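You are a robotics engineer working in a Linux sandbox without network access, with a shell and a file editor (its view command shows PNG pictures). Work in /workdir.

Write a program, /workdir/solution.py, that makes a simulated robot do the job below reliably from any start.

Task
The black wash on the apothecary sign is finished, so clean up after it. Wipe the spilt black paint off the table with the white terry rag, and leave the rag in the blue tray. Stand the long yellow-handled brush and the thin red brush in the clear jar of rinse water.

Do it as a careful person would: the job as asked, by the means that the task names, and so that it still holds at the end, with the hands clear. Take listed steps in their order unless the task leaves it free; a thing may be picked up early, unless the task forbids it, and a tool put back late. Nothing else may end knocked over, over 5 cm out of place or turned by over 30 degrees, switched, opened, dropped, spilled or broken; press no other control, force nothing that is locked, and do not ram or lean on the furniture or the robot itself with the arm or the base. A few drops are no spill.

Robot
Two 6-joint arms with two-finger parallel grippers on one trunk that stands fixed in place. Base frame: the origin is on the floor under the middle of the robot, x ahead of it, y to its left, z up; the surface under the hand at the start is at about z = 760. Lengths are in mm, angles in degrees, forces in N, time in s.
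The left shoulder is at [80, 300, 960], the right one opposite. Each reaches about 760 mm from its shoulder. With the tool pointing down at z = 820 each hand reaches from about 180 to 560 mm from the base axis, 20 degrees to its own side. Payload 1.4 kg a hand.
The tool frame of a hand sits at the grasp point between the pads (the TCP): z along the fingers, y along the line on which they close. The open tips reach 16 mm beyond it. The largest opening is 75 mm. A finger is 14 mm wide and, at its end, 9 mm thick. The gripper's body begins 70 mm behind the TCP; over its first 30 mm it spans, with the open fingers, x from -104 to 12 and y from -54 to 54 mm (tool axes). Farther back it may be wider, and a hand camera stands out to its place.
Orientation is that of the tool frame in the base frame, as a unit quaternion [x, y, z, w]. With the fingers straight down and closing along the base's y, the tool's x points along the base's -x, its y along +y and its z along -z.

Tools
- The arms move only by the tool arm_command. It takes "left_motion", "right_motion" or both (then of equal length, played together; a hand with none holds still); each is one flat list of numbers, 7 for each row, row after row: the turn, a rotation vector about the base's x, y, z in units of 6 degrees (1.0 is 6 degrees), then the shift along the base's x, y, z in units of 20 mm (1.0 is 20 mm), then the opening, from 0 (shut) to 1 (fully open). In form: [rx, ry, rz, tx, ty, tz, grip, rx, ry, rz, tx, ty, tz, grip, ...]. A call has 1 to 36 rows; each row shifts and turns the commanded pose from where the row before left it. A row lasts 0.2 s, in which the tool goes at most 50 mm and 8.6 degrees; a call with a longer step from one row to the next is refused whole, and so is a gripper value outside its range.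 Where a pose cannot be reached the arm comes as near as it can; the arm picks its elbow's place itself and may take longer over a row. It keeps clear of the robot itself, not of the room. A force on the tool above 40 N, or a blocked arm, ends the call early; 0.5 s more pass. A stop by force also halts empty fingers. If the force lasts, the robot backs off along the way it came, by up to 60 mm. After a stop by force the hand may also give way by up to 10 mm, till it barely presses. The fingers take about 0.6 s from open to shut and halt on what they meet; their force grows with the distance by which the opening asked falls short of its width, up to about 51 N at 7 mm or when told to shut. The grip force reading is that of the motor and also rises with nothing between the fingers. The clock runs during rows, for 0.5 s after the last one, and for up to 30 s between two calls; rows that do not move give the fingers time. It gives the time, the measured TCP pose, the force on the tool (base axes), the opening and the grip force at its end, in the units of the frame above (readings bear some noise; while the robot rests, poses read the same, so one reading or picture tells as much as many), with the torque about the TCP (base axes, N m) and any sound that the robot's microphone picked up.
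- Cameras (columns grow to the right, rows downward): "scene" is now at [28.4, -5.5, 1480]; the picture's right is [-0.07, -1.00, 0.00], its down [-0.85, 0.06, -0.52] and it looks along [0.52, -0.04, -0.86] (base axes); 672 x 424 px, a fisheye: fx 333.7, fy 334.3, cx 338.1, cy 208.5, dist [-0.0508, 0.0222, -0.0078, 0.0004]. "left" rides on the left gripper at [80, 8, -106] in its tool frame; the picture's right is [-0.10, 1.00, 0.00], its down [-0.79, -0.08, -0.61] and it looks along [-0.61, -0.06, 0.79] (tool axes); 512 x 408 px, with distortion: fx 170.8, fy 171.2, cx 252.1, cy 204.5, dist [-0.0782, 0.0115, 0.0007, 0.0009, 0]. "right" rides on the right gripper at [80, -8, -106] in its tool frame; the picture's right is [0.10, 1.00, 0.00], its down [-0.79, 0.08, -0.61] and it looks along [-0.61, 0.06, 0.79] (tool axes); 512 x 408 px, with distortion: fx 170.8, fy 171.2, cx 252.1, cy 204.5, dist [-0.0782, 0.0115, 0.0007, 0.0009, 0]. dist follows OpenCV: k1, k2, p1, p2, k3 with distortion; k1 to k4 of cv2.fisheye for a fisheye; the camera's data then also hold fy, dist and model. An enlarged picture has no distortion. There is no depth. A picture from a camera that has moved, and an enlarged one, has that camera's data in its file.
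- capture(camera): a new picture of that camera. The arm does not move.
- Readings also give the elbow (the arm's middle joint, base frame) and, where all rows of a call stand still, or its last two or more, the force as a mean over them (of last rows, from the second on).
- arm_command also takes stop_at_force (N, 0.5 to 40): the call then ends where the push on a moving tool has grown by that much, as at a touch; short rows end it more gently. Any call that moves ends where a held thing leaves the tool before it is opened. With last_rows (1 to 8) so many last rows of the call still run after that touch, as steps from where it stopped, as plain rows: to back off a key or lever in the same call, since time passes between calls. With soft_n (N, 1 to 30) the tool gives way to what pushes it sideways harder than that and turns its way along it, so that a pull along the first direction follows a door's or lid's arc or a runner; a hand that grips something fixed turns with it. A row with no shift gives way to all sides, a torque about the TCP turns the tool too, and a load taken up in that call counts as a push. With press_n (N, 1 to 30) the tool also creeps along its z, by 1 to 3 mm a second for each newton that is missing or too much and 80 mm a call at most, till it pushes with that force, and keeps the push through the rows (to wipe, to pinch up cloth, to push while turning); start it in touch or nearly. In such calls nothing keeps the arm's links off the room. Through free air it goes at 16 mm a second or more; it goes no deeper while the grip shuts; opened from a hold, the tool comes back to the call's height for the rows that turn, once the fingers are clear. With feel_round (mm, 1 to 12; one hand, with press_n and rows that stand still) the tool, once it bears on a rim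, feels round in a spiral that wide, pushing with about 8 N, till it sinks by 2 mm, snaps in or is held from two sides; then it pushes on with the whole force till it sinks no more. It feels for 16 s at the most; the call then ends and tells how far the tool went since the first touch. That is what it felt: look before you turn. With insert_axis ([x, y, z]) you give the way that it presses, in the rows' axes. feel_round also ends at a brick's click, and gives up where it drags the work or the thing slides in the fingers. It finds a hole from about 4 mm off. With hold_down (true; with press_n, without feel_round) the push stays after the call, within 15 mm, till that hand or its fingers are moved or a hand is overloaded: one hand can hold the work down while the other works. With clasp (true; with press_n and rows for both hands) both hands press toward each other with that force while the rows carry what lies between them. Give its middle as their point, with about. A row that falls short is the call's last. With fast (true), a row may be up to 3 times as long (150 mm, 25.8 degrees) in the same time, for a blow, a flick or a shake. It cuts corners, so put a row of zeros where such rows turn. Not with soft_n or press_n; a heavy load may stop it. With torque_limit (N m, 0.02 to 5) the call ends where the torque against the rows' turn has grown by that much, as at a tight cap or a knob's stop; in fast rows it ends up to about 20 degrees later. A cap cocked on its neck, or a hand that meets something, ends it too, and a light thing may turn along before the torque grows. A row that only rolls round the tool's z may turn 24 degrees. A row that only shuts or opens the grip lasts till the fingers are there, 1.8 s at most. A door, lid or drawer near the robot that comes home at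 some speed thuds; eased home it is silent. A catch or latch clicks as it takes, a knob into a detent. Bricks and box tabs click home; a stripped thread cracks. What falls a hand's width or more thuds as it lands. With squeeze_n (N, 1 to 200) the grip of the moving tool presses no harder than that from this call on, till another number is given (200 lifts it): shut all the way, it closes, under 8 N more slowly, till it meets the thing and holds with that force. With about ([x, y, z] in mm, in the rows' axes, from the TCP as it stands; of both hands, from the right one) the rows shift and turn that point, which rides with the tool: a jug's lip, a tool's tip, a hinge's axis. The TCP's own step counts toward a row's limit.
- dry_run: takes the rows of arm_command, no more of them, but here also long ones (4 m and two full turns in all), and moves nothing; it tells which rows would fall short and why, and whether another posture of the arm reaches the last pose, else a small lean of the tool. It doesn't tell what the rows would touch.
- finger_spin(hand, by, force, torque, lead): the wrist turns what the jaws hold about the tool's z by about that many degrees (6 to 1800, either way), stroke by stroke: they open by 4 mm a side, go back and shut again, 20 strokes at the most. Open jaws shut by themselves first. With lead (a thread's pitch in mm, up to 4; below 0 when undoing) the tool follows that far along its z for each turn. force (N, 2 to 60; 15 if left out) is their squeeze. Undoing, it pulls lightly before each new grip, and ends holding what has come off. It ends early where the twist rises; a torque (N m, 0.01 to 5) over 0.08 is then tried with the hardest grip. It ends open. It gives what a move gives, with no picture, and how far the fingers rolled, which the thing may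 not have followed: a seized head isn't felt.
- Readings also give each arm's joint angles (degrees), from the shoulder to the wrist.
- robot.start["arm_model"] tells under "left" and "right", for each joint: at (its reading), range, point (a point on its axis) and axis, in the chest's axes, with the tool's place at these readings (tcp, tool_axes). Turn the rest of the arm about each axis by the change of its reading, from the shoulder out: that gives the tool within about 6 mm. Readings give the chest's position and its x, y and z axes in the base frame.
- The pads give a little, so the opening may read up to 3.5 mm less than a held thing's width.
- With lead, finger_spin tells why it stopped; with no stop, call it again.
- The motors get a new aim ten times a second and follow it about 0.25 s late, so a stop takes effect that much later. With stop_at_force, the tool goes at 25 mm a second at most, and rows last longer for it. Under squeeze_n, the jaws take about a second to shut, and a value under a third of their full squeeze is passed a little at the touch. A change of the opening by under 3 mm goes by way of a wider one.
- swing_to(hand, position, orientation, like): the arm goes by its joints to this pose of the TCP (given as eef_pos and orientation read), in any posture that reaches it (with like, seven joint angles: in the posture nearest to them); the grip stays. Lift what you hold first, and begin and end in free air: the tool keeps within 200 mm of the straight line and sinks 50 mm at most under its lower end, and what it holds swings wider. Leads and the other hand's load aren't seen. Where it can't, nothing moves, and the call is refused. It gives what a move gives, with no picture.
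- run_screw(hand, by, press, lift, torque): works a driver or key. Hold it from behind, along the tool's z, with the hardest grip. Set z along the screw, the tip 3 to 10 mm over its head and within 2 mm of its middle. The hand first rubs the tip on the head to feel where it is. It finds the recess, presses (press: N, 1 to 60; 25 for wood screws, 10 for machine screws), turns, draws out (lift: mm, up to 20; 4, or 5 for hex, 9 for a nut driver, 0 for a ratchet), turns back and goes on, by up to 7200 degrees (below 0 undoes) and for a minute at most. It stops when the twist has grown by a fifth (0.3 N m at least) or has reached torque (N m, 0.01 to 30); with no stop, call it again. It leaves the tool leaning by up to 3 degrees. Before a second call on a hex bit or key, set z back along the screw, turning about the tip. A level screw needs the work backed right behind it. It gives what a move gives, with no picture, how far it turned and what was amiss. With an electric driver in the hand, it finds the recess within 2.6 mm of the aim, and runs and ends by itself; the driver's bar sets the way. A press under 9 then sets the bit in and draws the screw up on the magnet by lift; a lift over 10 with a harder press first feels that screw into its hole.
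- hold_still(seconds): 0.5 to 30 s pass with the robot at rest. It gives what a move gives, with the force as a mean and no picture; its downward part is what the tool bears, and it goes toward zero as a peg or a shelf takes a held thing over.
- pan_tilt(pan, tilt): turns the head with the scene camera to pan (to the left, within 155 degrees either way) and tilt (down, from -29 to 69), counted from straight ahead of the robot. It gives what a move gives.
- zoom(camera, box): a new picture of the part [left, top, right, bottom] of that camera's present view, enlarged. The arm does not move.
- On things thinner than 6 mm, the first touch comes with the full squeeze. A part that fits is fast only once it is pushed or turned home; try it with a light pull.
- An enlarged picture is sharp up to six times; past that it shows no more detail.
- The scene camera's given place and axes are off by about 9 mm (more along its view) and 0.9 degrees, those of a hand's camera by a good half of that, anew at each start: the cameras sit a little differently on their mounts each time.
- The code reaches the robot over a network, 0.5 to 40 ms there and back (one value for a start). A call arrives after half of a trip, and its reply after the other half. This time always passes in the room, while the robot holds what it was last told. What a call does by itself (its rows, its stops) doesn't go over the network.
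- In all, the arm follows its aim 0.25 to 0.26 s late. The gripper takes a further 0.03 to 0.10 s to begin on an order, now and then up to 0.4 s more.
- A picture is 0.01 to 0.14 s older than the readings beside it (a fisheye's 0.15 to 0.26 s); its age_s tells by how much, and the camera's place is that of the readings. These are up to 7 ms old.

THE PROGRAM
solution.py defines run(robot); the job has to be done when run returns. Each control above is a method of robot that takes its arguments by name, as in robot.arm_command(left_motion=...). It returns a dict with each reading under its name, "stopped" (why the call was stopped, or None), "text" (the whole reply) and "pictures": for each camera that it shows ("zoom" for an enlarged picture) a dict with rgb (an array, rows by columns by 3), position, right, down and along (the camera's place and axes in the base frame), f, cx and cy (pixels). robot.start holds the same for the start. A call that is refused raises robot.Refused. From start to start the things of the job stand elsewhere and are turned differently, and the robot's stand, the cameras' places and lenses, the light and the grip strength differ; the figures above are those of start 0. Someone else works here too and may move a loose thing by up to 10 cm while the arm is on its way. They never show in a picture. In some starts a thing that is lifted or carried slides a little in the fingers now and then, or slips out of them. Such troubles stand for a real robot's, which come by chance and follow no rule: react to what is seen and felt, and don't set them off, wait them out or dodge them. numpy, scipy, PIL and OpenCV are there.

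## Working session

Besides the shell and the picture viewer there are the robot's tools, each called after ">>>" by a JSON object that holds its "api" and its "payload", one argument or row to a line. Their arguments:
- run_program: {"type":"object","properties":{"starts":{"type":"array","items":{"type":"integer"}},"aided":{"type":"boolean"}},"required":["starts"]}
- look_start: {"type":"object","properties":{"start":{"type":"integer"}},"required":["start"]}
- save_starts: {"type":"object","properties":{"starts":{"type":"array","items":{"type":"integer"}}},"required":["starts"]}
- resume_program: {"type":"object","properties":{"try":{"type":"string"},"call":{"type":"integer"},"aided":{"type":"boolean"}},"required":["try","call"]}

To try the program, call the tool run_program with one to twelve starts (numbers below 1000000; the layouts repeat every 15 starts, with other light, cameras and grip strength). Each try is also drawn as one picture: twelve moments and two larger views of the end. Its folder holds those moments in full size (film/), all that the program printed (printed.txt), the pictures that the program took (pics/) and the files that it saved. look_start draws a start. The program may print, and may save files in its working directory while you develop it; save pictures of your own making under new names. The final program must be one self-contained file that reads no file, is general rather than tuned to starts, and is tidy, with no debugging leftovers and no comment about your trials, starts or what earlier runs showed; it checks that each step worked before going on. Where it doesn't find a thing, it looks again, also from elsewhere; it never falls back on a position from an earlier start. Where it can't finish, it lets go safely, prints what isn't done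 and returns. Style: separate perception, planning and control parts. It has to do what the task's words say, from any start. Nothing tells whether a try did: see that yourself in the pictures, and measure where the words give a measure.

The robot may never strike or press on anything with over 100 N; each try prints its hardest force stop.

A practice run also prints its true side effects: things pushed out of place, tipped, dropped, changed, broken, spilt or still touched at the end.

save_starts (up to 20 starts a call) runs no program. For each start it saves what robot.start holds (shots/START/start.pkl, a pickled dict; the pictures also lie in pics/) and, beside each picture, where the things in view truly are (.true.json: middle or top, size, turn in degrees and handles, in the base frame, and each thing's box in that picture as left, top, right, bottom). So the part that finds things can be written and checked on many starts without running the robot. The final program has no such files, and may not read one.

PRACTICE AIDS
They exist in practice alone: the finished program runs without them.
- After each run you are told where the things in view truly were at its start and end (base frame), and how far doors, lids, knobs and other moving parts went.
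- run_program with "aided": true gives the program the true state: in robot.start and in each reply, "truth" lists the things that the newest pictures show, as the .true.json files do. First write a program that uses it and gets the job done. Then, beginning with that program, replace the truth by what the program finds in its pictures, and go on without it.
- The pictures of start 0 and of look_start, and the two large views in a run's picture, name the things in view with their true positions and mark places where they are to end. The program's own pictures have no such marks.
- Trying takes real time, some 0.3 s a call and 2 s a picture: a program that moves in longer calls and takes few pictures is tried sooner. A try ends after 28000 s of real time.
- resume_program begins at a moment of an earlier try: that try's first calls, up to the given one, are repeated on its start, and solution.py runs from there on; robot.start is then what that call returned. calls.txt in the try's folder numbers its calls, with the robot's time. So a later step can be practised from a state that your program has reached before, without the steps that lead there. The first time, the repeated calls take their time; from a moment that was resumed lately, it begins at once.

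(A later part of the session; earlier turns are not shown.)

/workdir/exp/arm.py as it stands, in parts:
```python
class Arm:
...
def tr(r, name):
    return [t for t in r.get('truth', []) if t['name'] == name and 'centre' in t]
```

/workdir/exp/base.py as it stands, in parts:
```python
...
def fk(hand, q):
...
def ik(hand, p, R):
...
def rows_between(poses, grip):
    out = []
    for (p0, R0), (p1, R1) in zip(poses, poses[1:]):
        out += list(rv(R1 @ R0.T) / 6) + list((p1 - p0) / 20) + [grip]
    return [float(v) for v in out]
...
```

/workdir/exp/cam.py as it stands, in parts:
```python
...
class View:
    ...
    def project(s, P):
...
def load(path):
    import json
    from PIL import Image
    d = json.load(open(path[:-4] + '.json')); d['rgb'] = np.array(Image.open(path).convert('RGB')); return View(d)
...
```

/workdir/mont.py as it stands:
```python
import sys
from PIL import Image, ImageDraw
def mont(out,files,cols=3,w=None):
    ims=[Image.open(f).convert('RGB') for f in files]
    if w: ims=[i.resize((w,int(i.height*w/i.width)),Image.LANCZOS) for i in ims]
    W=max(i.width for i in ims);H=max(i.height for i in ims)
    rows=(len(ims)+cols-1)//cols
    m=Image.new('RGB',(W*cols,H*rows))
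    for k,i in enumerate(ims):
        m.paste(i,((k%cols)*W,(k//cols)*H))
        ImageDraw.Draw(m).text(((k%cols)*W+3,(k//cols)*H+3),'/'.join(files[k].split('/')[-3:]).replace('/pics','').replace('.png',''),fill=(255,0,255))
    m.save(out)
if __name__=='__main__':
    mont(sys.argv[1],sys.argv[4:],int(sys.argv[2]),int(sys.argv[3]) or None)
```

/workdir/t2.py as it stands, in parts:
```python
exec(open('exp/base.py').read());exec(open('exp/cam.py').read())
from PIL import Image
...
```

>>> {"api": "run_program", "payload": {
  "starts": [0,30],
  "aided": true
}}

```text
start 0: the program ran to its end; ended at 83 s after 79 calls; force stops 0; side effects: none; picture: runs/008_start0/film.png
truly, at the start (base frame, mm): terry rag middle [607.0, 130.0, 769.0]; sorting tray top [278.0, -61.0, 762.0], turned -169.0 degrees; flat paint brush middle [538.0, -296.0, 767.0], turned 63.0 degrees; water jar middle [353.0, -240.0, 825.0], turned -42.0 degrees; detail brush middle [387.0, 251.0, 763.0], turned -78.0 degrees; tube cap middle [577.0, -325.0, 784.0], turned 92.0 degrees; pearl grey paint tube middle [660.0, -323.0, 773.0], turned 92.0 degrees; tube cap middle [498.0, 442.0, 784.0], turned 93.0 degrees; lamp black paint tube middle [581.0, 446.0, 773.0], turned 93.0 degrees; apothecary sign middle [686.0, -111.0, 766.0], turned -90.0 degrees; tube cap middle [503.0, 545.0, 784.0], turned 87.0 degrees; felt sheet middle [711.0, -117.0, 761.0]; antique gold paint tube middle [586.0, 540.0, 773.0], turned 87.0 degrees; dragonfly middle [800.0, -301.0, 762.0], turned -89.0 degrees; tube cap middle [493.0, 613.0, 784.0], turned 92.0 degrees; sorting tray middle [278.0, -61.0, 772.0], turned -166.0 degrees
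truly, at the end (base frame, mm): terry rag middle [607.0, 130.0, 769.0]; sorting tray top [278.0, -61.0, 762.0], turned -169.0 degrees; flat paint brush middle [538.0, -296.0, 767.0], turned 63.0 degrees; water jar middle [353.0, -240.0, 825.0], turned -42.0 degrees; detail brush middle [387.0, 251.0, 763.0], turned -78.0 degrees; tube cap middle [577.0, -325.0, 784.0], turned 92.0 degrees; lamp black paint tube middle [581.0, 446.0, 773.0], turned 93.0 degrees; tube cap middle [503.0, 545.0, 784.0], turned 87.0 degrees; pearl grey paint tube middle [660.0, -323.0, 773.0], turned 92.0 degrees; antique gold paint tube middle [586.0, 540.0, 773.0], turned 87.0 degrees; sorting tray middle [278.0, -61.0, 772.0], turned -166.0 degrees; copper paint tube middle [576.0, 617.0, 773.0], turned 92.0 degrees; apothecary sign middle [686.0, -111.0, 766.0], turned -90.0 degrees; felt sheet middle [711.0, -117.0, 761.0]; paint palette middle [743.0, 162.0, 766.0], turned -90.0 degrees; felt scrap middle [790.0, 287.0, 772.0]
truly, parts that move: dryer dial turns from 0 (shut) to 120 (open) degrees: 0 at the start, 0 to 0 on the way, 0 at the end
0.5 -0.4  0.1] tipz 761.5 F [1.5, -0.2, 1.0] w 38.1 0.0 None []
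59.9 step cmd [ 450. -450.  761.] err [ 3.4 -0.7 13.6] [-0.5 -0.4  0.1] tipz 758.6 F [1.9, -0.8, 5.9] w 38.1 0.3 None []
60.6 step cmd [ 450. -450.  751.] err [ 3.5 -0.4 23.3] [-0.4 -0.5  0.2] tipz 758.3 F [-5.3, 1.5, 8.3] w 38.3 0.5 None []
62.0 up cmd [ 450. -450.  851.] err [-1.9  2.3 -6.4] [0.3 0.8 0.1] tipz 828.6 F [0.1, 0.5, -2.6] w 38.2 0.1 None []
66.5 go cmd [ 300. -450.  846.] err [-0.7 -1.2 -0.9] [ 0.1  0.4 -0.3] tipz 829.1 F [4.2, -3.9, -0.3] w 38.2 0.0 None []
67.4 near cmd [ 300. -450.  801.] err [ 1.9 -2.   3.2] [-0.2 -0.5 -0.3] tipz 788.2 F [0.5, -2.3, 2.2] w 38.2 0.0 None []
68.1 step cmd [ 300. -450.  791.] err [ 1.8 -2.1  3.9] [-0.3 -0.4 -0.3] tipz 778.9 F [0.6, -1.1, 2.4] w 38.2 0.1 None []
68.8 step cmd [ 300. -450.  781.] err [ 1.1 -2.   4.2] [-0.1 -0.4 -0.3] tipz 769.2 F [-0.7, -1.6, 1.9] w 38.2 0.1 None []
69.5 step cmd [ 300. -450.  771.] err [ 1.3 -1.7  6. ] [-0.3 -0.4 -0.2] tipz 761.0 F [-0.9, 0.7, 4.0] w 38.2 0.1 None []
70.2 step cmd [ 300. -450.  761.] err [ 1.3 -1.9 15.7] [-0.3 -0.4 -0.2] tipz 760.7 F [-2.7, 0.6, 11.9] w 38.1 1.0 None []
70.9 step cmd [ 300. -450.  751.] err [ 1.4 -2.1 25.5] [-0.6 -0.  -0.2] tipz 760.5 F [-3.4, 1.6, 20.9] w 38.1 0.3 None []
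72.3 up cmd [ 300. -450.  851.] err [-2.8 -0.6 -3.1] [-0.2  0.7 -0.1] tipz 831.9 F [0.2, 1.7, -1.7] w 37.9 0.1 None []
74.8 go cmd [ 554.9 -478.1  845. ] err [-3.9 -1.5  6. ] [-0.   0.   0.1] tipz 836.0 F [-11.8, 4.0, -2.1] w 37.9 0.2 None []
75.7 near cmd [ 554.9 -478.1  800. ] err [ 0.  -3.2  8. ] [-0.3 -0.8  0.1] tipz 793.0 F [-6.8, 2.7, 1.3] w 37.9 0.0 None []
76.4 step cmd [ 554.9 -478.1  790. ] err [ 1.3 -3.2  8.8] [-0.3 -0.8  0.1] tipz 783.8 F [-0.2, -0.7, 0.5] w 37.9 0.1 None []
77.2 step cmd [ 554.9 -478.1  780. ] err [ 1.3 -2.7  8.5] [-0.3 -0.8  0.1] tipz 773.5 F [2.0, -0.5, 1.7] w 37.9 0.0 None []
77.9 step cmd [ 554.9 -478.1  770. ] err [ 1.6 -3.1  8.7] [-0.3 -0.8  0.1] tipz 763.7 F [-1.5, -0.4, 1.5] w 37.9 0.0 None []
78.6 step cmd [ 554.9 -478.1  760. ] err [ 2.2 -2.5 13.6] [-0.3 -0.9  0.1] tipz 758.7 F [-4.0, 1.2, 4.0] w 37.9 0.0 None []
79.3 step cmd [ 554.9 -478.1  750. ] err [ 2.2 -2.6 23.3] [-0.3 -0.9  0.1] tipz 758.4 F [-0.4, 0.0, 8.2] w 38.0 0.1 None []
80.7 up cmd [ 554.9 -478.1  850. ] err [-2.4 -0.7 -7.9] [0.2 0.6 0.1] tipz 827.0 F [-6.0, 2.0, -3.3] w 38.0 0.0 None []
82.8 go cmd [ 400. -330.  900.] err [ 2.2 -2.6 -2.6] [ 0.1  0.1 -0.5] tipz 881.4 F [2.7, -1.5, -0.3] w 38.0 0.1 None []

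start 30: the program ran to its end; ended at 86 s after 79 calls; force stops 0; side effects: none; picture: runs/008_start30/film.png
truly, at the start (base frame, mm): terry rag middle [607.0, 130.0, 769.0]; sorting tray top [278.0, -61.0, 762.0], turned -169.0 degrees; flat paint brush middle [538.0, -296.0, 767.0], turned 63.0 degrees; water jar middle [353.0, -240.0, 825.0], turned -42.0 degrees; detail brush middle [387.0, 251.0, 763.0], turned -78.0 degrees; tube cap middle [577.0, -325.0, 784.0], turned 92.0 degrees; pearl grey paint tube middle [660.0, -323.0, 773.0], turned 92.0 degrees; tube cap middle [498.0, 442.0, 784.0], turned 93.0 degrees; apothecary sign middle [686.0, -111.0, 766.0], turned -90.0 degrees; tube cap middle [503.0, 545.0, 784.0], turned 87.0 degrees; felt sheet middle [711.0, -117.0, 761.0]; antique gold paint tube middle [586.0, 540.0, 773.0], turned 87.0 degrees; dragonfly middle [800.0, -301.0, 762.0], turned -89.0 degrees; tube cap middle [493.0, 613.0, 784.0], turned 92.0 degrees; sorting tray middle [278.0, -61.0, 772.0], turned -166.0 degrees; copper paint tube middle [576.0, 617.0, 773.0], turned 92.0 degrees
truly, at the end (base frame, mm): terry rag middle [607.0, 130.0, 769.0]; sorting tray top [278.0, -61.0, 762.0], turned -169.0 degrees; flat paint brush middle [538.0, -296.0, 767.0], turned 63.0 degrees; water jar middle [353.0, -240.0, 825.0], turned -42.0 degrees; detail brush middle [387.0, 251.0, 763.0], turned -78.0 degrees; tube cap middle [577.0, -325.0, 784.0], turned 92.0 degrees; lamp black paint tube middle [581.0, 446.0, 773.0], turned 93.0 degrees; tube cap middle [503.0, 545.0, 784.0], turned 87.0 degrees; pearl grey paint tube middle [660.0, -323.0, 773.0], turned 92.0 degrees; antique gold paint tube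 middle [586.0, 540.0, 773.0], turned 87.0 degrees; sorting tray middle [278.0, -61.0, 772.0], turned -166.0 degrees; copper paint tube middle [576.0, 617.0, 773.0], turned 92.0 degrees; apothecary sign middle [686.0, -111.0, 766.0], turned -90.0 degrees; felt sheet middle [711.0, -117.0, 761.0]; paint palette middle [743.0, 162.0, 766.0], turned -90.0 degrees; felt scrap middle [790.0, 287.0, 772.0]
truly, parts that move: dryer dial turns from 0 (shut) to 120 (open) degrees: 0 at the start, 0 to 0 on the way, 0 at the end
 ] [-0.4 -0.4  0.5] tipz 760.0 F [0.7, 1.3, 2.7] w 38.2 0.0 None []
62.3 step cmd [ 450. -450.  761.] err [ 1.9 -1.  13.7] [-0.4 -0.6  0.4] tipz 758.7 F [0.4, 0.7, 5.3] w 38.2 0.3 None []
63.0 step cmd [ 450. -450.  751.] err [ 1.7 -1.4 23.4] [-0.3 -0.5  0.4] tipz 758.4 F [-4.2, 2.1, 10.1] w 38.0 0.2 None []
64.5 up cmd [ 450. -450.  851.] err [-2.9  2.2 -8.8] [0.3 0.8 0.4] tipz 826.2 F [-0.7, 0.1, -1.8] w 37.8 0.0 None []
68.9 go cmd [ 300. -450.  846.] err [-0.8 -0.7 -0.4] [ 0.1  0.3 -0.3] tipz 829.6 F [4.2, -2.1, 0.1] w 37.8 0.1 None []
69.9 near cmd [ 300. -450.  801.] err [ 0.9 -1.9  3.2] [-0.3 -0.6 -0.2] tipz 788.2 F [0.5, 0.3, 2.3] w 37.8 0.0 None []
70.6 step cmd [ 300. -450.  791.] err [ 1.9 -2.2  3. ] [-0.3 -0.6 -0.2] tipz 778.0 F [0.0, 0.5, 2.3] w 37.8 0.1 None []
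71.4 step cmd [ 300. -450.  781.] err [ 1.7 -2.2  3. ] [-0.3 -0.6 -0.1] tipz 768.0 F [-1.6, 0.1, 2.3] w 37.8 0.0 None []
72.1 step cmd [ 300. -450.  771.] err [ 2.3 -2.8  5.9] [-0.3 -0.6 -0.1] tipz 760.9 F [-1.5, 1.0, 4.9] w 37.8 0.1 None []
72.9 step cmd [ 300. -450.  761.] err [ 2.4 -2.8 15.7] [-0.3 -0.6 -0.1] tipz 760.7 F [-2.3, 0.7, 13.5] w 38.2 0.7 None []
73.6 step cmd [ 300. -450.  751.] err [ 2.6 -2.8 25.5] [-0.5 -0.2 -0.1] tipz 760.5 F [-2.2, 1.7, 21.0] w 38.2 0.5 None []
75.0 up cmd [ 300. -450.  851.] err [-3.2  0.7 -3.8] [-0.1  0.7 -0.1] tipz 831.2 F [-2.6, 1.3, -2.8] w 38.0 0.0 None []
77.6 go cmd [ 554.9 -478.1  845. ] err [-1.8 -1.5  5.3] [-0.2 -0.1  0.1] tipz 835.3 F [-7.2, 1.7, 0.0] w 38.0 0.1 None []
78.6 near cmd [ 554.9 -478.1  800. ] err [ 2.4 -3.2  8.5] [-0.3 -0.7  0.2] tipz 793.5 F [3.8, -1.4, 1.3] w 38.0 0.2 None []
79.3 step cmd [ 554.9 -478.1  790. ] err [ 2.8 -2.9  8.7] [-0.3 -0.5  0.2] tipz 783.7 F [4.6, -2.9, 0.8] w 38.0 0.2 None []
80.1 step cmd [ 554.9 -478.1  780. ] err [ 2.3 -2.7  9.1] [-0.3 -0.5  0.2] tipz 774.1 F [0.3, -1.5, 1.2] w 38.0 0.1 None []
80.8 step cmd [ 554.9 -478.1  770. ] err [ 2.8 -2.6  8.8] [-0.3 -0.5  0.2] tipz 763.8 F [-1.9, -0.3, 1.9] w 38.0 0.1 None []
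81.6 step cmd [ 554.9 -478.1  760. ] err [ 3.4 -3.1 13.6] [-0.4 -0.7  0.2] tipz 758.6 F [-1.6, 0.7, 4.5] w 38.0 0.1 None []
82.3 step cmd [ 554.9 -478.1  750. ] err [ 3.4 -3.  23.2] [-0.5 -0.6  0.1] tipz 758.2 F [-2.6, -0.1, 7.3] w 38.0 0.2 None []
83.8 up cmd [ 554.9 -478.1  850. ] err [-2.3 -0.6 -8.9] [0.  1.  0.1] tipz 826.0 F [-1.8, -0.4, -1.9] w 38.0 0.0 None []
85.9 go cmd [ 400. -330.  900.] err [ 0.9 -1.2 -3.5] [ 0.1  0.  -0.3] tipz 880.5 F [4.3, 0.1, -0.6] w 38.0 0.0 None []
```

```bash
cd /workdir; for d in $(ls -d runs/* | tail -2); do echo $d; ls $d; grep -v " go \| up " $d/printed.txt | awk '{ if ($2=="near") printf "\n"; i=index($0,"tipz"); j=index($0," w "); printf "%s | ", substr($0,i+5,j-i-5)}'; done; python3 mont.py view/a.png 2 672 $(ls $d/pics/*_zoom.png | head -2)
```

```text
runs/008_start0
calls.txt
film
film.png
log.pkl
pics
printed.txt
solution.py
 |  | 
788.8 F [-1.1, -0.1, 2.2] | 778.7 F [-1.2, 0.6, 2.1] | 768.9 F [-2.3, 1.9, 1.9] | 758.8 F [-1.6, 0.0, 4.6] | 758.0 F [-0.6, -0.4, 7.7] | 757.2 F [-3.9, 2.4, 13.5] | 
792.0 F [-0.8, -0.6, 3.0] | 781.1 F [-2.2, 0.4, 2.8] | 771.2 F [-0.6, -0.3, 1.4] | 764.0 F [-3.2, 0.2, 5.0] | 763.4 F [-1.2, 0.1, 7.8] | 762.3 F [-4.4, 1.4, 13.9] | 
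791.0 F [-0.6, 0.1, 2.5] | 780.2 F [0.1, 0.5, 2.9] | 771.0 F [-0.2, 1.7, 3.3] | 769.9 F [-1.5, 1.1, 6.6] | 768.9 F [-4.3, 0.5, 12.7] | 768.2 F [-7.0, 0.6, 19.3] | 
794.8 F [1.3, 0.0, 2.1] | 783.7 F [2.9, -1.2, 2.2] | 774.6 F [3.5, -1.4, 0.6] | 772.2 F [-0.1, -0.3, 6.1] | 771.2 F [-2.3, 2.7, 8.7] | 770.3 F [-1.0, 2.1, 12.1] | 
792.3 F [-3.4, 2.1, 1.9] | 781.5 F [-3.3, 1.2, 0.3] | 770.4 F [-2.9, 1.6, 2.5] | 761.5 F [1.5, -0.2, 1.0] | 758.6 F [1.9, -0.8, 5.9] | 758.3 F [-5.3, 1.5, 8.3] | 
788.2 F [0.5, -2.3, 2.2] | 778.9 F [0.6, -1.1, 2.4] | 769.2 F [-0.7, -1.6, 1.9] | 761.0 F [-0.9, 0.7, 4.0] | 760.7 F [-2.7, 0.6, 11.9] | 760.5 F [-3.4, 1.6, 20.9] | 
793.0 F [-6.8, 2.7, 1.3] | 783.8 F [-0.2, -0.7, 0.5] | 773.5 F [2.0, -0.5, 1.7] | 763.7 F [-1.5, -0.4, 1.5] | 758.7 F [-4.0, 1.2, 4.0] | 758.4 F [-0.4, 0.0, 8.2] | runs/008_start30
calls.txt
film
film.png
log.pkl
pics
printed.txt
solution.py
 |  | 
788.3 F [0.5, 0.2, 2.5] | 778.3 F [-0.1, -1.0, 1.2] | 768.3 F [0.2, 0.2, 2.8] | 758.8 F [0.1, 0.3, 3.1] | 758.0 F [-2.3, 1.7, 10.3] | 756.8 F [-1.5, 1.3, 16.5] | 
792.6 F [-0.2, 0.4, 1.2] | 782.0 F [0.9, -0.3, 2.5] | 771.0 F [-0.8, 0.2, 1.6] | 764.1 F [0.3, -0.6, 3.4] | 763.2 F [-5.3, 1.2, 7.5] | 762.3 F [-5.8, 1.6, 12.9] | 
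790.9 F [-0.8, 0.0, 1.6] | 780.2 F [3.0, -1.1, 0.5] | 770.9 F [0.7, -0.7, 3.4] | 770.1 F [-1.1, -0.2, 7.5] | 768.9 F [-2.3, 0.3, 12.6] | 768.0 F [-7.4, -0.2, 18.8] | 
794.7 F [-2.8, 2.8, 2.7] | 783.5 F [0.0, 0.1, 1.2] | 772.6 F [0.4, -0.1, 1.5] | 771.8 F [3.7, -2.0, 6.1] | 770.8 F [-1.7, 1.6, 10.2] | 769.8 F [-4.6, 3.4, 13.9] | 
791.2 F [0.6, 0.1, 1.7] | 780.1 F [0.1, 0.6, 2.5] | 769.9 F [0.9, 0.0, 1.8] | 760.0 F [0.7, 1.3, 2.7] | 758.7 F [0.4, 0.7, 5.3] | 758.4 F [-4.2, 2.1, 10.1] | 
788.2 F [0.5, 0.3, 2.3] | 778.0 F [0.0, 0.5, 2.3] | 768.0 F [-1.6, 0.1, 2.3] | 760.9 F [-1.5, 1.0, 4.9] | 760.7 F [-2.3, 0.7, 13.5] | 760.5 F [-2.2, 1.7, 21.0] | 
793.5 F [3.8, -1.4, 1.3] | 783.7 F [4.6, -2.9, 0.8] | 774.1 F [0.3, -1.5, 1.2] | 763.8 F [-1.9, -0.3, 1.9] | 758.6 F [-1.6, 0.7, 4.5] | 758.2 F [-2.6, -0.1, 7.3] | 
```

```bash
cd /workdir; cat > t3.py <<'E'
exec(open('exp/base.py').read());exec(open('exp/cam.py').read())
from PIL import Image
import glob
d='runs/008_start0'
log=pickle.load(open(d+'/log.pkl','rb')); fs=sorted(glob.glob(d+'/pics/*_zoom.png'))[:2]
ims=[]
for k,((p,R),f) in enumerate(zip(log,fs)):
    v=load(f)
    A,B=np.meshgrid(np.arange(-140,140,.4),np.arange(-270,50,.4),indexing='ij')
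    P=p+B[...,None]*R[:,2]+A[...,None]*R[:,k]
    uv=v.project(P).astype(np.float32)
    im=cv2.remap(v.rgb,uv[...,0],uv[...,1],1); im=(255*(im/255.)**.6).astype(np.uint8)
    for a in range(-140,140,20):
        r=int((a+140)/.4); im[r,::5]=(255,255,0); cv2.putText(im,str(a),(0,r),0,.35,(255,0,0))
    for b in range(-260,50,20):
        c=int((b+270)/.4); im[::5,c]=(255,255,0); cv2.putText(im,str(b),(c,10),0,.35,(255,0,0))
    ims.append(im)
Image.fromarray(np.hstack(ims)).save('view/a.png')
E
python3 t3.py
```

```text
(no output)
```

View /workdir/view/a.png

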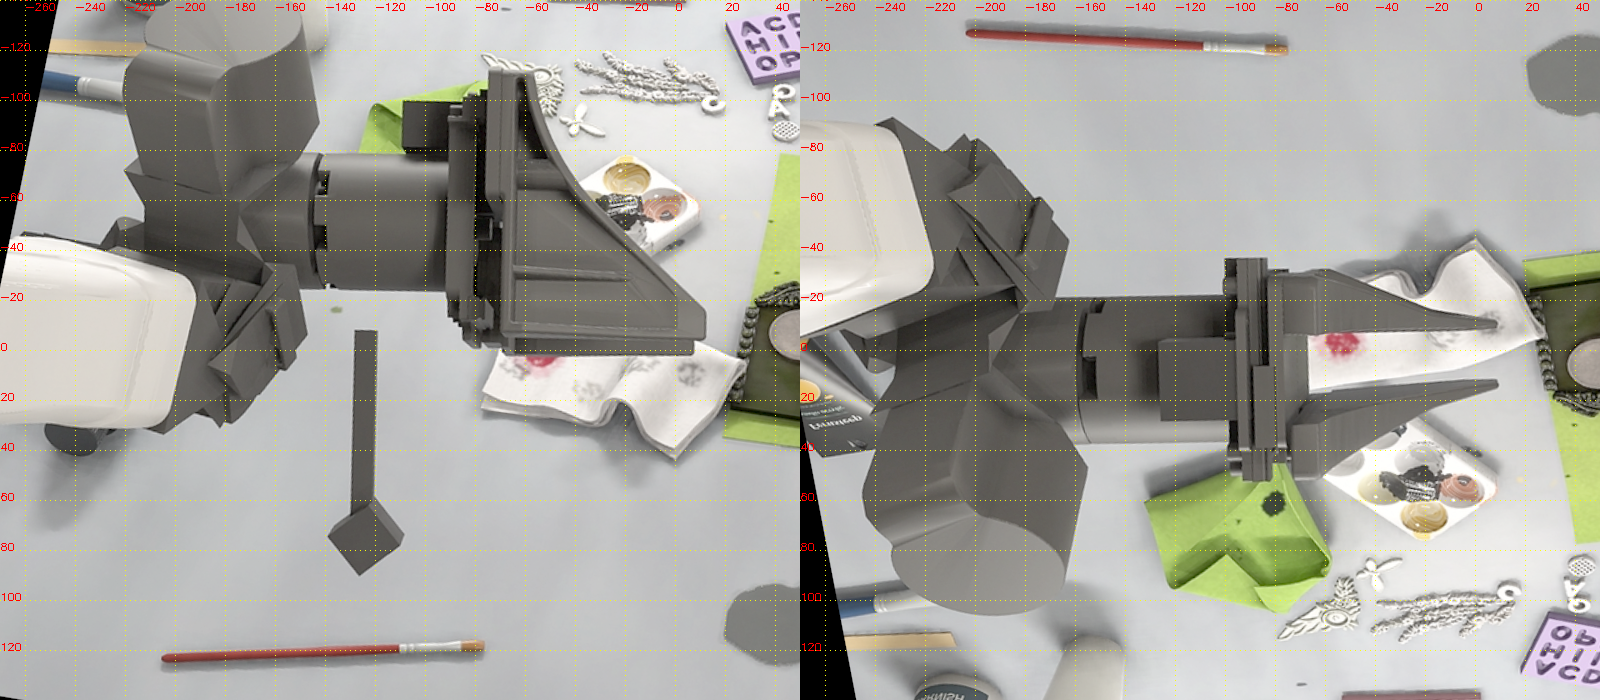

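```bash
cd /workdir; cat > parts/p0_head.py <<'E'
"""Clean up after the black wash: wipe the spill with the rag, leave the rag in the tray,
and stand both brushes, bristles down, in the jar of rinse water.

The parts are geometry, perception, planning, control and the job that ties them together.
Lengths are in mm and angles in degrees, in the robot's base frame.
"""
from collections import namedtuple
from itertools import product

import cv2
import numpy as np
from scipy import ndimage
from scipy.optimize import least_squares, minimize
from scipy.spatial.transform import Rotation

E
cat > parts/p1_geometry.py <<'E'
# ======================================================================================
# Geometry: the things of the job, the arms' kinematics and the robot's shape
# ======================================================================================

TABLE_Z = 760.0
UP = np.array([0.0, 0.0, 1.0])

JAR_RADIUS, JAR_RIM_RADIUS, JAR_HEIGHT, JAR_FLOOR = 53.0, 47.5, 130.0, 5.0
TRAY_HALF, TRAY_HEIGHT = np.array([90.0, 60.0]), 25.0

HANDS = ("left", "right")
SIDE = {"left": 1.0, "right": -1.0}
UPPER_ARM, FOREARM, FOREARM_BEND = 264.0, 252.24, 13.76
SHOULDER_OFFSET, WRIST_LINK, TOOL_LENGTH, TOOL_OFFSET = 20.0, 74.0, 166.3, 44.0
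FINGER_TIP, FULL_OPENING = 16.0, 75.0
# Base, shoulder, elbow, wrist pitch, wrist yaw and roll; clear of the stretched and the folded-over poses.
JOINT_LOW = np.array([-140.0, -60.0, 20.0, -86.0, -80.0, -116.0])
JOINT_HIGH = np.array([140.0, 110.0, 168.0, 86.0, 80.0, 116.0])

Pose = namedtuple("Pose", "p R")


def unit(v):
    v = np.asarray(v, float)
    return v / np.maximum(np.linalg.norm(v, axis=-1, keepdims=True), 1e-12)


def dot(a, b):
    return np.sum(a * b, axis=-1)


def heading(degrees):
    """The level unit vector at that azimuth."""
    a = np.radians(degrees)
    return np.stack([np.cos(a), np.sin(a), np.zeros_like(a)], -1)


def azimuth(v):
    return np.degrees(np.arctan2(v[..., 1], v[..., 0]))


def turn(axis, degrees):
    """Rotation matrices about the axes by the angles."""
    return Rotation.from_rotvec(unit(axis) * np.radians(degrees)[..., None]).as_matrix()


def rotation_vector(R):
    return np.degrees(Rotation.from_matrix(R).as_rotvec())


def apply(R, v):
    return np.einsum("...ij,...j->...i", R, v)


def on_table(xy, height=0.0):
    return np.array([xy[0], xy[1], TABLE_Z + height])


def shifted(pose, shift):
    return Pose(pose.p + shift, pose.R)


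def segment_distance(points, a, b):
    along = np.clip(dot(points - a, b - a) / max(dot(b - a, b - a), 1e-9), 0, 1)
    return np.linalg.norm(points - a - along[..., None] * (b - a), axis=-1)


def arm_base(hand):
    return np.array([60.0, 300.0 * SIDE[hand], 960.0])


def arm_chain(hand, q):
    """The tool's pose, the joints' places from shoulder to wrist, and the wrist's yaw axis."""
    q = np.asarray(q, float)
    out, across = heading(q[..., 0]), heading(q[..., 0] + 90)

    def in_plane(degrees):
        a = np.radians(degrees)[..., None]
        return out * np.sin(a) + UP * np.cos(a)

    shoulder = arm_base(hand) + SHOULDER_OFFSET * out
    elbow = shoulder + UPPER_ARM * in_plane(q[..., 1])
    pitch = elbow + FOREARM * in_plane(q[..., 1] + q[..., 2] - FOREARM_BEND)
    link = in_plane(q[..., 1:4].sum(-1))
    wrist = pitch + WRIST_LINK * link
    yaw, roll = np.radians(q[..., 4:5]), np.radians(q[..., 5:6])
    z = link * np.cos(yaw) + across * np.sin(yaw)
    y0 = across * np.cos(yaw) - link * np.sin(yaw)
    x0 = np.cross(y0, z)
    x = x0 * np.cos(roll) + y0 * np.sin(roll)
    pose = Pose(wrist + TOOL_LENGTH * z + TOOL_OFFSET * x, np.stack([x, np.cross(z, x), z], -1))
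    return pose, (shoulder, elbow, pitch, wrist), x0


def forward(hand, q):
    return arm_chain(hand, q)[0]


def inverse(hand, pose, stretch=False):
    """Joint angles for the poses; NaN where out of reach, unless the arm is to stretch toward them."""
    x, z = pose.R[..., 0], pose.R[..., 2]
    wrist = pose.p - TOOL_LENGTH * z - TOOL_OFFSET * x - arm_base(hand)
    base = azimuth(wrist)
    out, across = heading(base), heading(base + 90)
    yaw = np.arcsin(np.clip(dot(z, across), -1, 1))
    total = np.arctan2(dot(z, out), z[..., 2] + 0 * base) % (2 * np.pi)
    link = out * np.sin(total)[..., None] + UP * np.cos(total)[..., None]
    y0 = across * np.cos(yaw)[..., None] - link * np.sin(yaw)[..., None]
    roll = np.arctan2(dot(x, y0), dot(x, np.cross(y0, z)))
    a = dot(wrist, out) - SHOULDER_OFFSET - WRIST_LINK * np.sin(total)
    b = wrist[..., 2] - WRIST_LINK * np.cos(total)
    c = (a * a + b * b - UPPER_ARM ** 2 - FOREARM ** 2) / (2 * UPPER_ARM * FOREARM)
    bend = np.arccos(np.clip(c, -1, 1))
    if not stretch:
        bend = np.where(np.abs(c) <= 1, bend, np.nan)
    shoulder = np.arctan2(a, b) - np.arctan2(FOREARM * np.sin(bend), UPPER_ARM + FOREARM * np.cos(bend))
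    elbow = bend + np.radians(FOREARM_BEND)
    return np.degrees(np.stack([np.radians(base), shoulder, elbow, total - shoulder - elbow, yaw, roll], -1))


def joint_margin(q):
    """Degrees left to the nearest joint limit; far below zero where out of reach."""
    return np.nan_to_num(np.minimum(q - JOINT_LOW, JOINT_HIGH - q), nan=-99.0).min(-1)


FINGER_BALLS = 8


def hand_balls(hand, opening):
    """Balls (x, y, z, radius) in the tool frame that cover the hand; the fingers come first."""
    half = opening / 2
    finger = [(0, half + 3, 9, 7), (-7, half + 4, -6, 13), (-13, half + 5, -27, 20), (-42, half + 5, -40, 22)]
    body = [(x, y, -72, 25) for x in (-10, -48, -84) for y in (-32, 32)]
    camera = [(80, 8 * SIDE[hand], -113, 20), (48, 8 * SIDE[hand], -118, 11), (22, 8 * SIDE[hand], -118, 11)]
    motor = [(-44, 0, -115, 33), (-44, 0, -166, 42)]
    return np.array([(x, s * y, z, r) for x, y, z, r in finger for s in (1, -1)] + body + camera + motor, float)


def arm_balls(hand, q, opening, load=None):
    """Centres and radii of balls that cover the hand, the arm and, last, the load (tool-frame balls)."""
    pose, (shoulder, elbow, pitch, wrist), yaw_axis = arm_chain(hand, q)
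    links = [(wrist - 62 * yaw_axis, 42.0), (0.5 * (wrist + pitch) - 40 * yaw_axis, 40.0)]
    links += [(pitch + t * (elbow - pitch), 46.0 + 14 * t) for t in np.linspace(0, 1, 7)]
    links += [(elbow + t * (shoulder - elbow), 52.0) for t in np.linspace(0.2, 1, 5)]

    def placed(balls):
        return pose.p[..., None, :] + np.einsum("...ij,kj->...ki", pose.R, balls[:, :3]), balls[:, 3]

    parts = [placed(hand_balls(hand, opening)), (np.stack([c for c, _ in links], -2), np.array([r for _, r in links]))]
    if load is not None:
        parts.append(placed(load))
    return np.concatenate([c for c, _ in parts], -2), np.concatenate([r for _, r in parts])


E
cat > t4.py <<'E'
exec(open('parts/p0_head.py').read());exec(open('parts/p1_geometry.py').read())
import pickle
np.set_printoptions(precision=1,suppress=True)
s=pickle.load(open('shots/7/start.pkl','rb'))
for h in HANDS:
    P=Pose(np.array(s[h+'_eef_pos']),Rotation.from_quat(s[h+'_orientation']).as_matrix())
    q=inverse(h,P);print(q,s[h+'_joint angles'],forward(h,q).p)
for q in ([85,0,130,50,0,0],[85,5,120,55,0,0],[85,10,105,65,0,0],[85,0,110,60,0,0]):
    print(arm_chain('left',q)[0].p,arm_chain('left',q)[1])
q=np.random.uniform(JOINT_LOW,JOINT_HIGH,(5,6));print(np.abs(inverse('left',forward('left',q))-q).max(1))
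print(arm_balls('left',q,40)[0].shape)
E
python3 t4.py
cat > exp/e5.py <<'E'
def run(robot):
    import json
    A = {h: Arm(robot, h) for h in ('left', 'right')}
    P = {}
    for h, a in A.items():
        q0 = ik(h, *a.cmd); up = ik(h, a.cmd[0] + [-20, 0, 75], a.cmd[1]); 
        up = np.array([q0[0], 10, 100, 62, 0, 0.]); q1 = np.array([85 * SIDE[h], 10, 100, 62, 0, 0.])
        P[h] = [fk(h, q0 + (up - q0) * t) for t in np.linspace(0, 1, 9)] + [fk(h, up + (q1 - up) * t) for t in np.linspace(0, 1, 15)[1:]]
    r = robot.arm_command(left_motion=rows_between(P['left'], .6), right_motion=rows_between(P['right'], .6))
    r = robot.pan_tilt(pan=0, tilt=58)
    state = {k: r[k] for k in r if k.startswith(('left_', 'right_'))}
    r = robot.capture(camera='scene'); v = View(r['pictures']['scene']); truth = r['truth']
    for box in ([70, 70, 370, 370], [306, 70, 606, 370]):
        robot.zoom(camera='scene', box=box)
    for name, half in (('water jar', 50), ('sorting tray', 55), ('terry rag', 50), ('detail brush', 55), ('flat paint brush', 70)):
        t = tr(r, name)
        if t:
            u = v.project(np.array(t[0]['centre']))
            robot.zoom(camera='scene', box=[int(u[0] - half), int(u[1] - half), int(u[0] + half), int(u[1] + half)])
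    json.dump({'truth': truth, 'state': state}, open('truth.json', 'w'))
E
cat exp/base.py exp/cam.py exp/arm.py exp/e5.py > solution.py
```

```text
[-0.3 26.7 93.3 59.8  0.5  0.3] [0.3, 26.7, 0.0, 93.3, 59.7, 90.5, -0.3] [397.8 299.9 884.8]
[ 0.2 52.3 53.2 74.7 -0.3 -0.2] [0.3, 52.3, 0.0, 53.3, 74.7, 90.4, -0.2] [ 496.  -299.3  873.6]
[ 77.6 501.5 872.2] (array([ 61.7, 319.9, 960. ]), array([  61.7,  319.9, 1224. ]), array([  81.5,  545.3, 1112.5]), array([  81.5,  545.3, 1038.5]))
[ 80.4 533.2 891.3] (array([ 61.7, 319.9, 960. ]), array([  63.7,  342.8, 1223. ]), array([  84.2,  577.1, 1131.6]), array([  84.2,  577.1, 1057.6]))
[ 83.5 568.2 930.5] (array([ 61.7, 319.9, 960. ]), array([  65.7,  365.6, 1220. ]), array([  87.3,  612.1, 1170.8]), array([  87.3,  612.1, 1096.8]))
[ 83.5 568.1 952.3] (array([ 61.7, 319.9, 960. ]), array([  61.7,  319.9, 1224. ]), array([  83.6,  569.7, 1196.6]), array([  84.7,  582.5, 1123.7]))
[0. 0. 0. 0. 0.]
(5, 33, 3)
```

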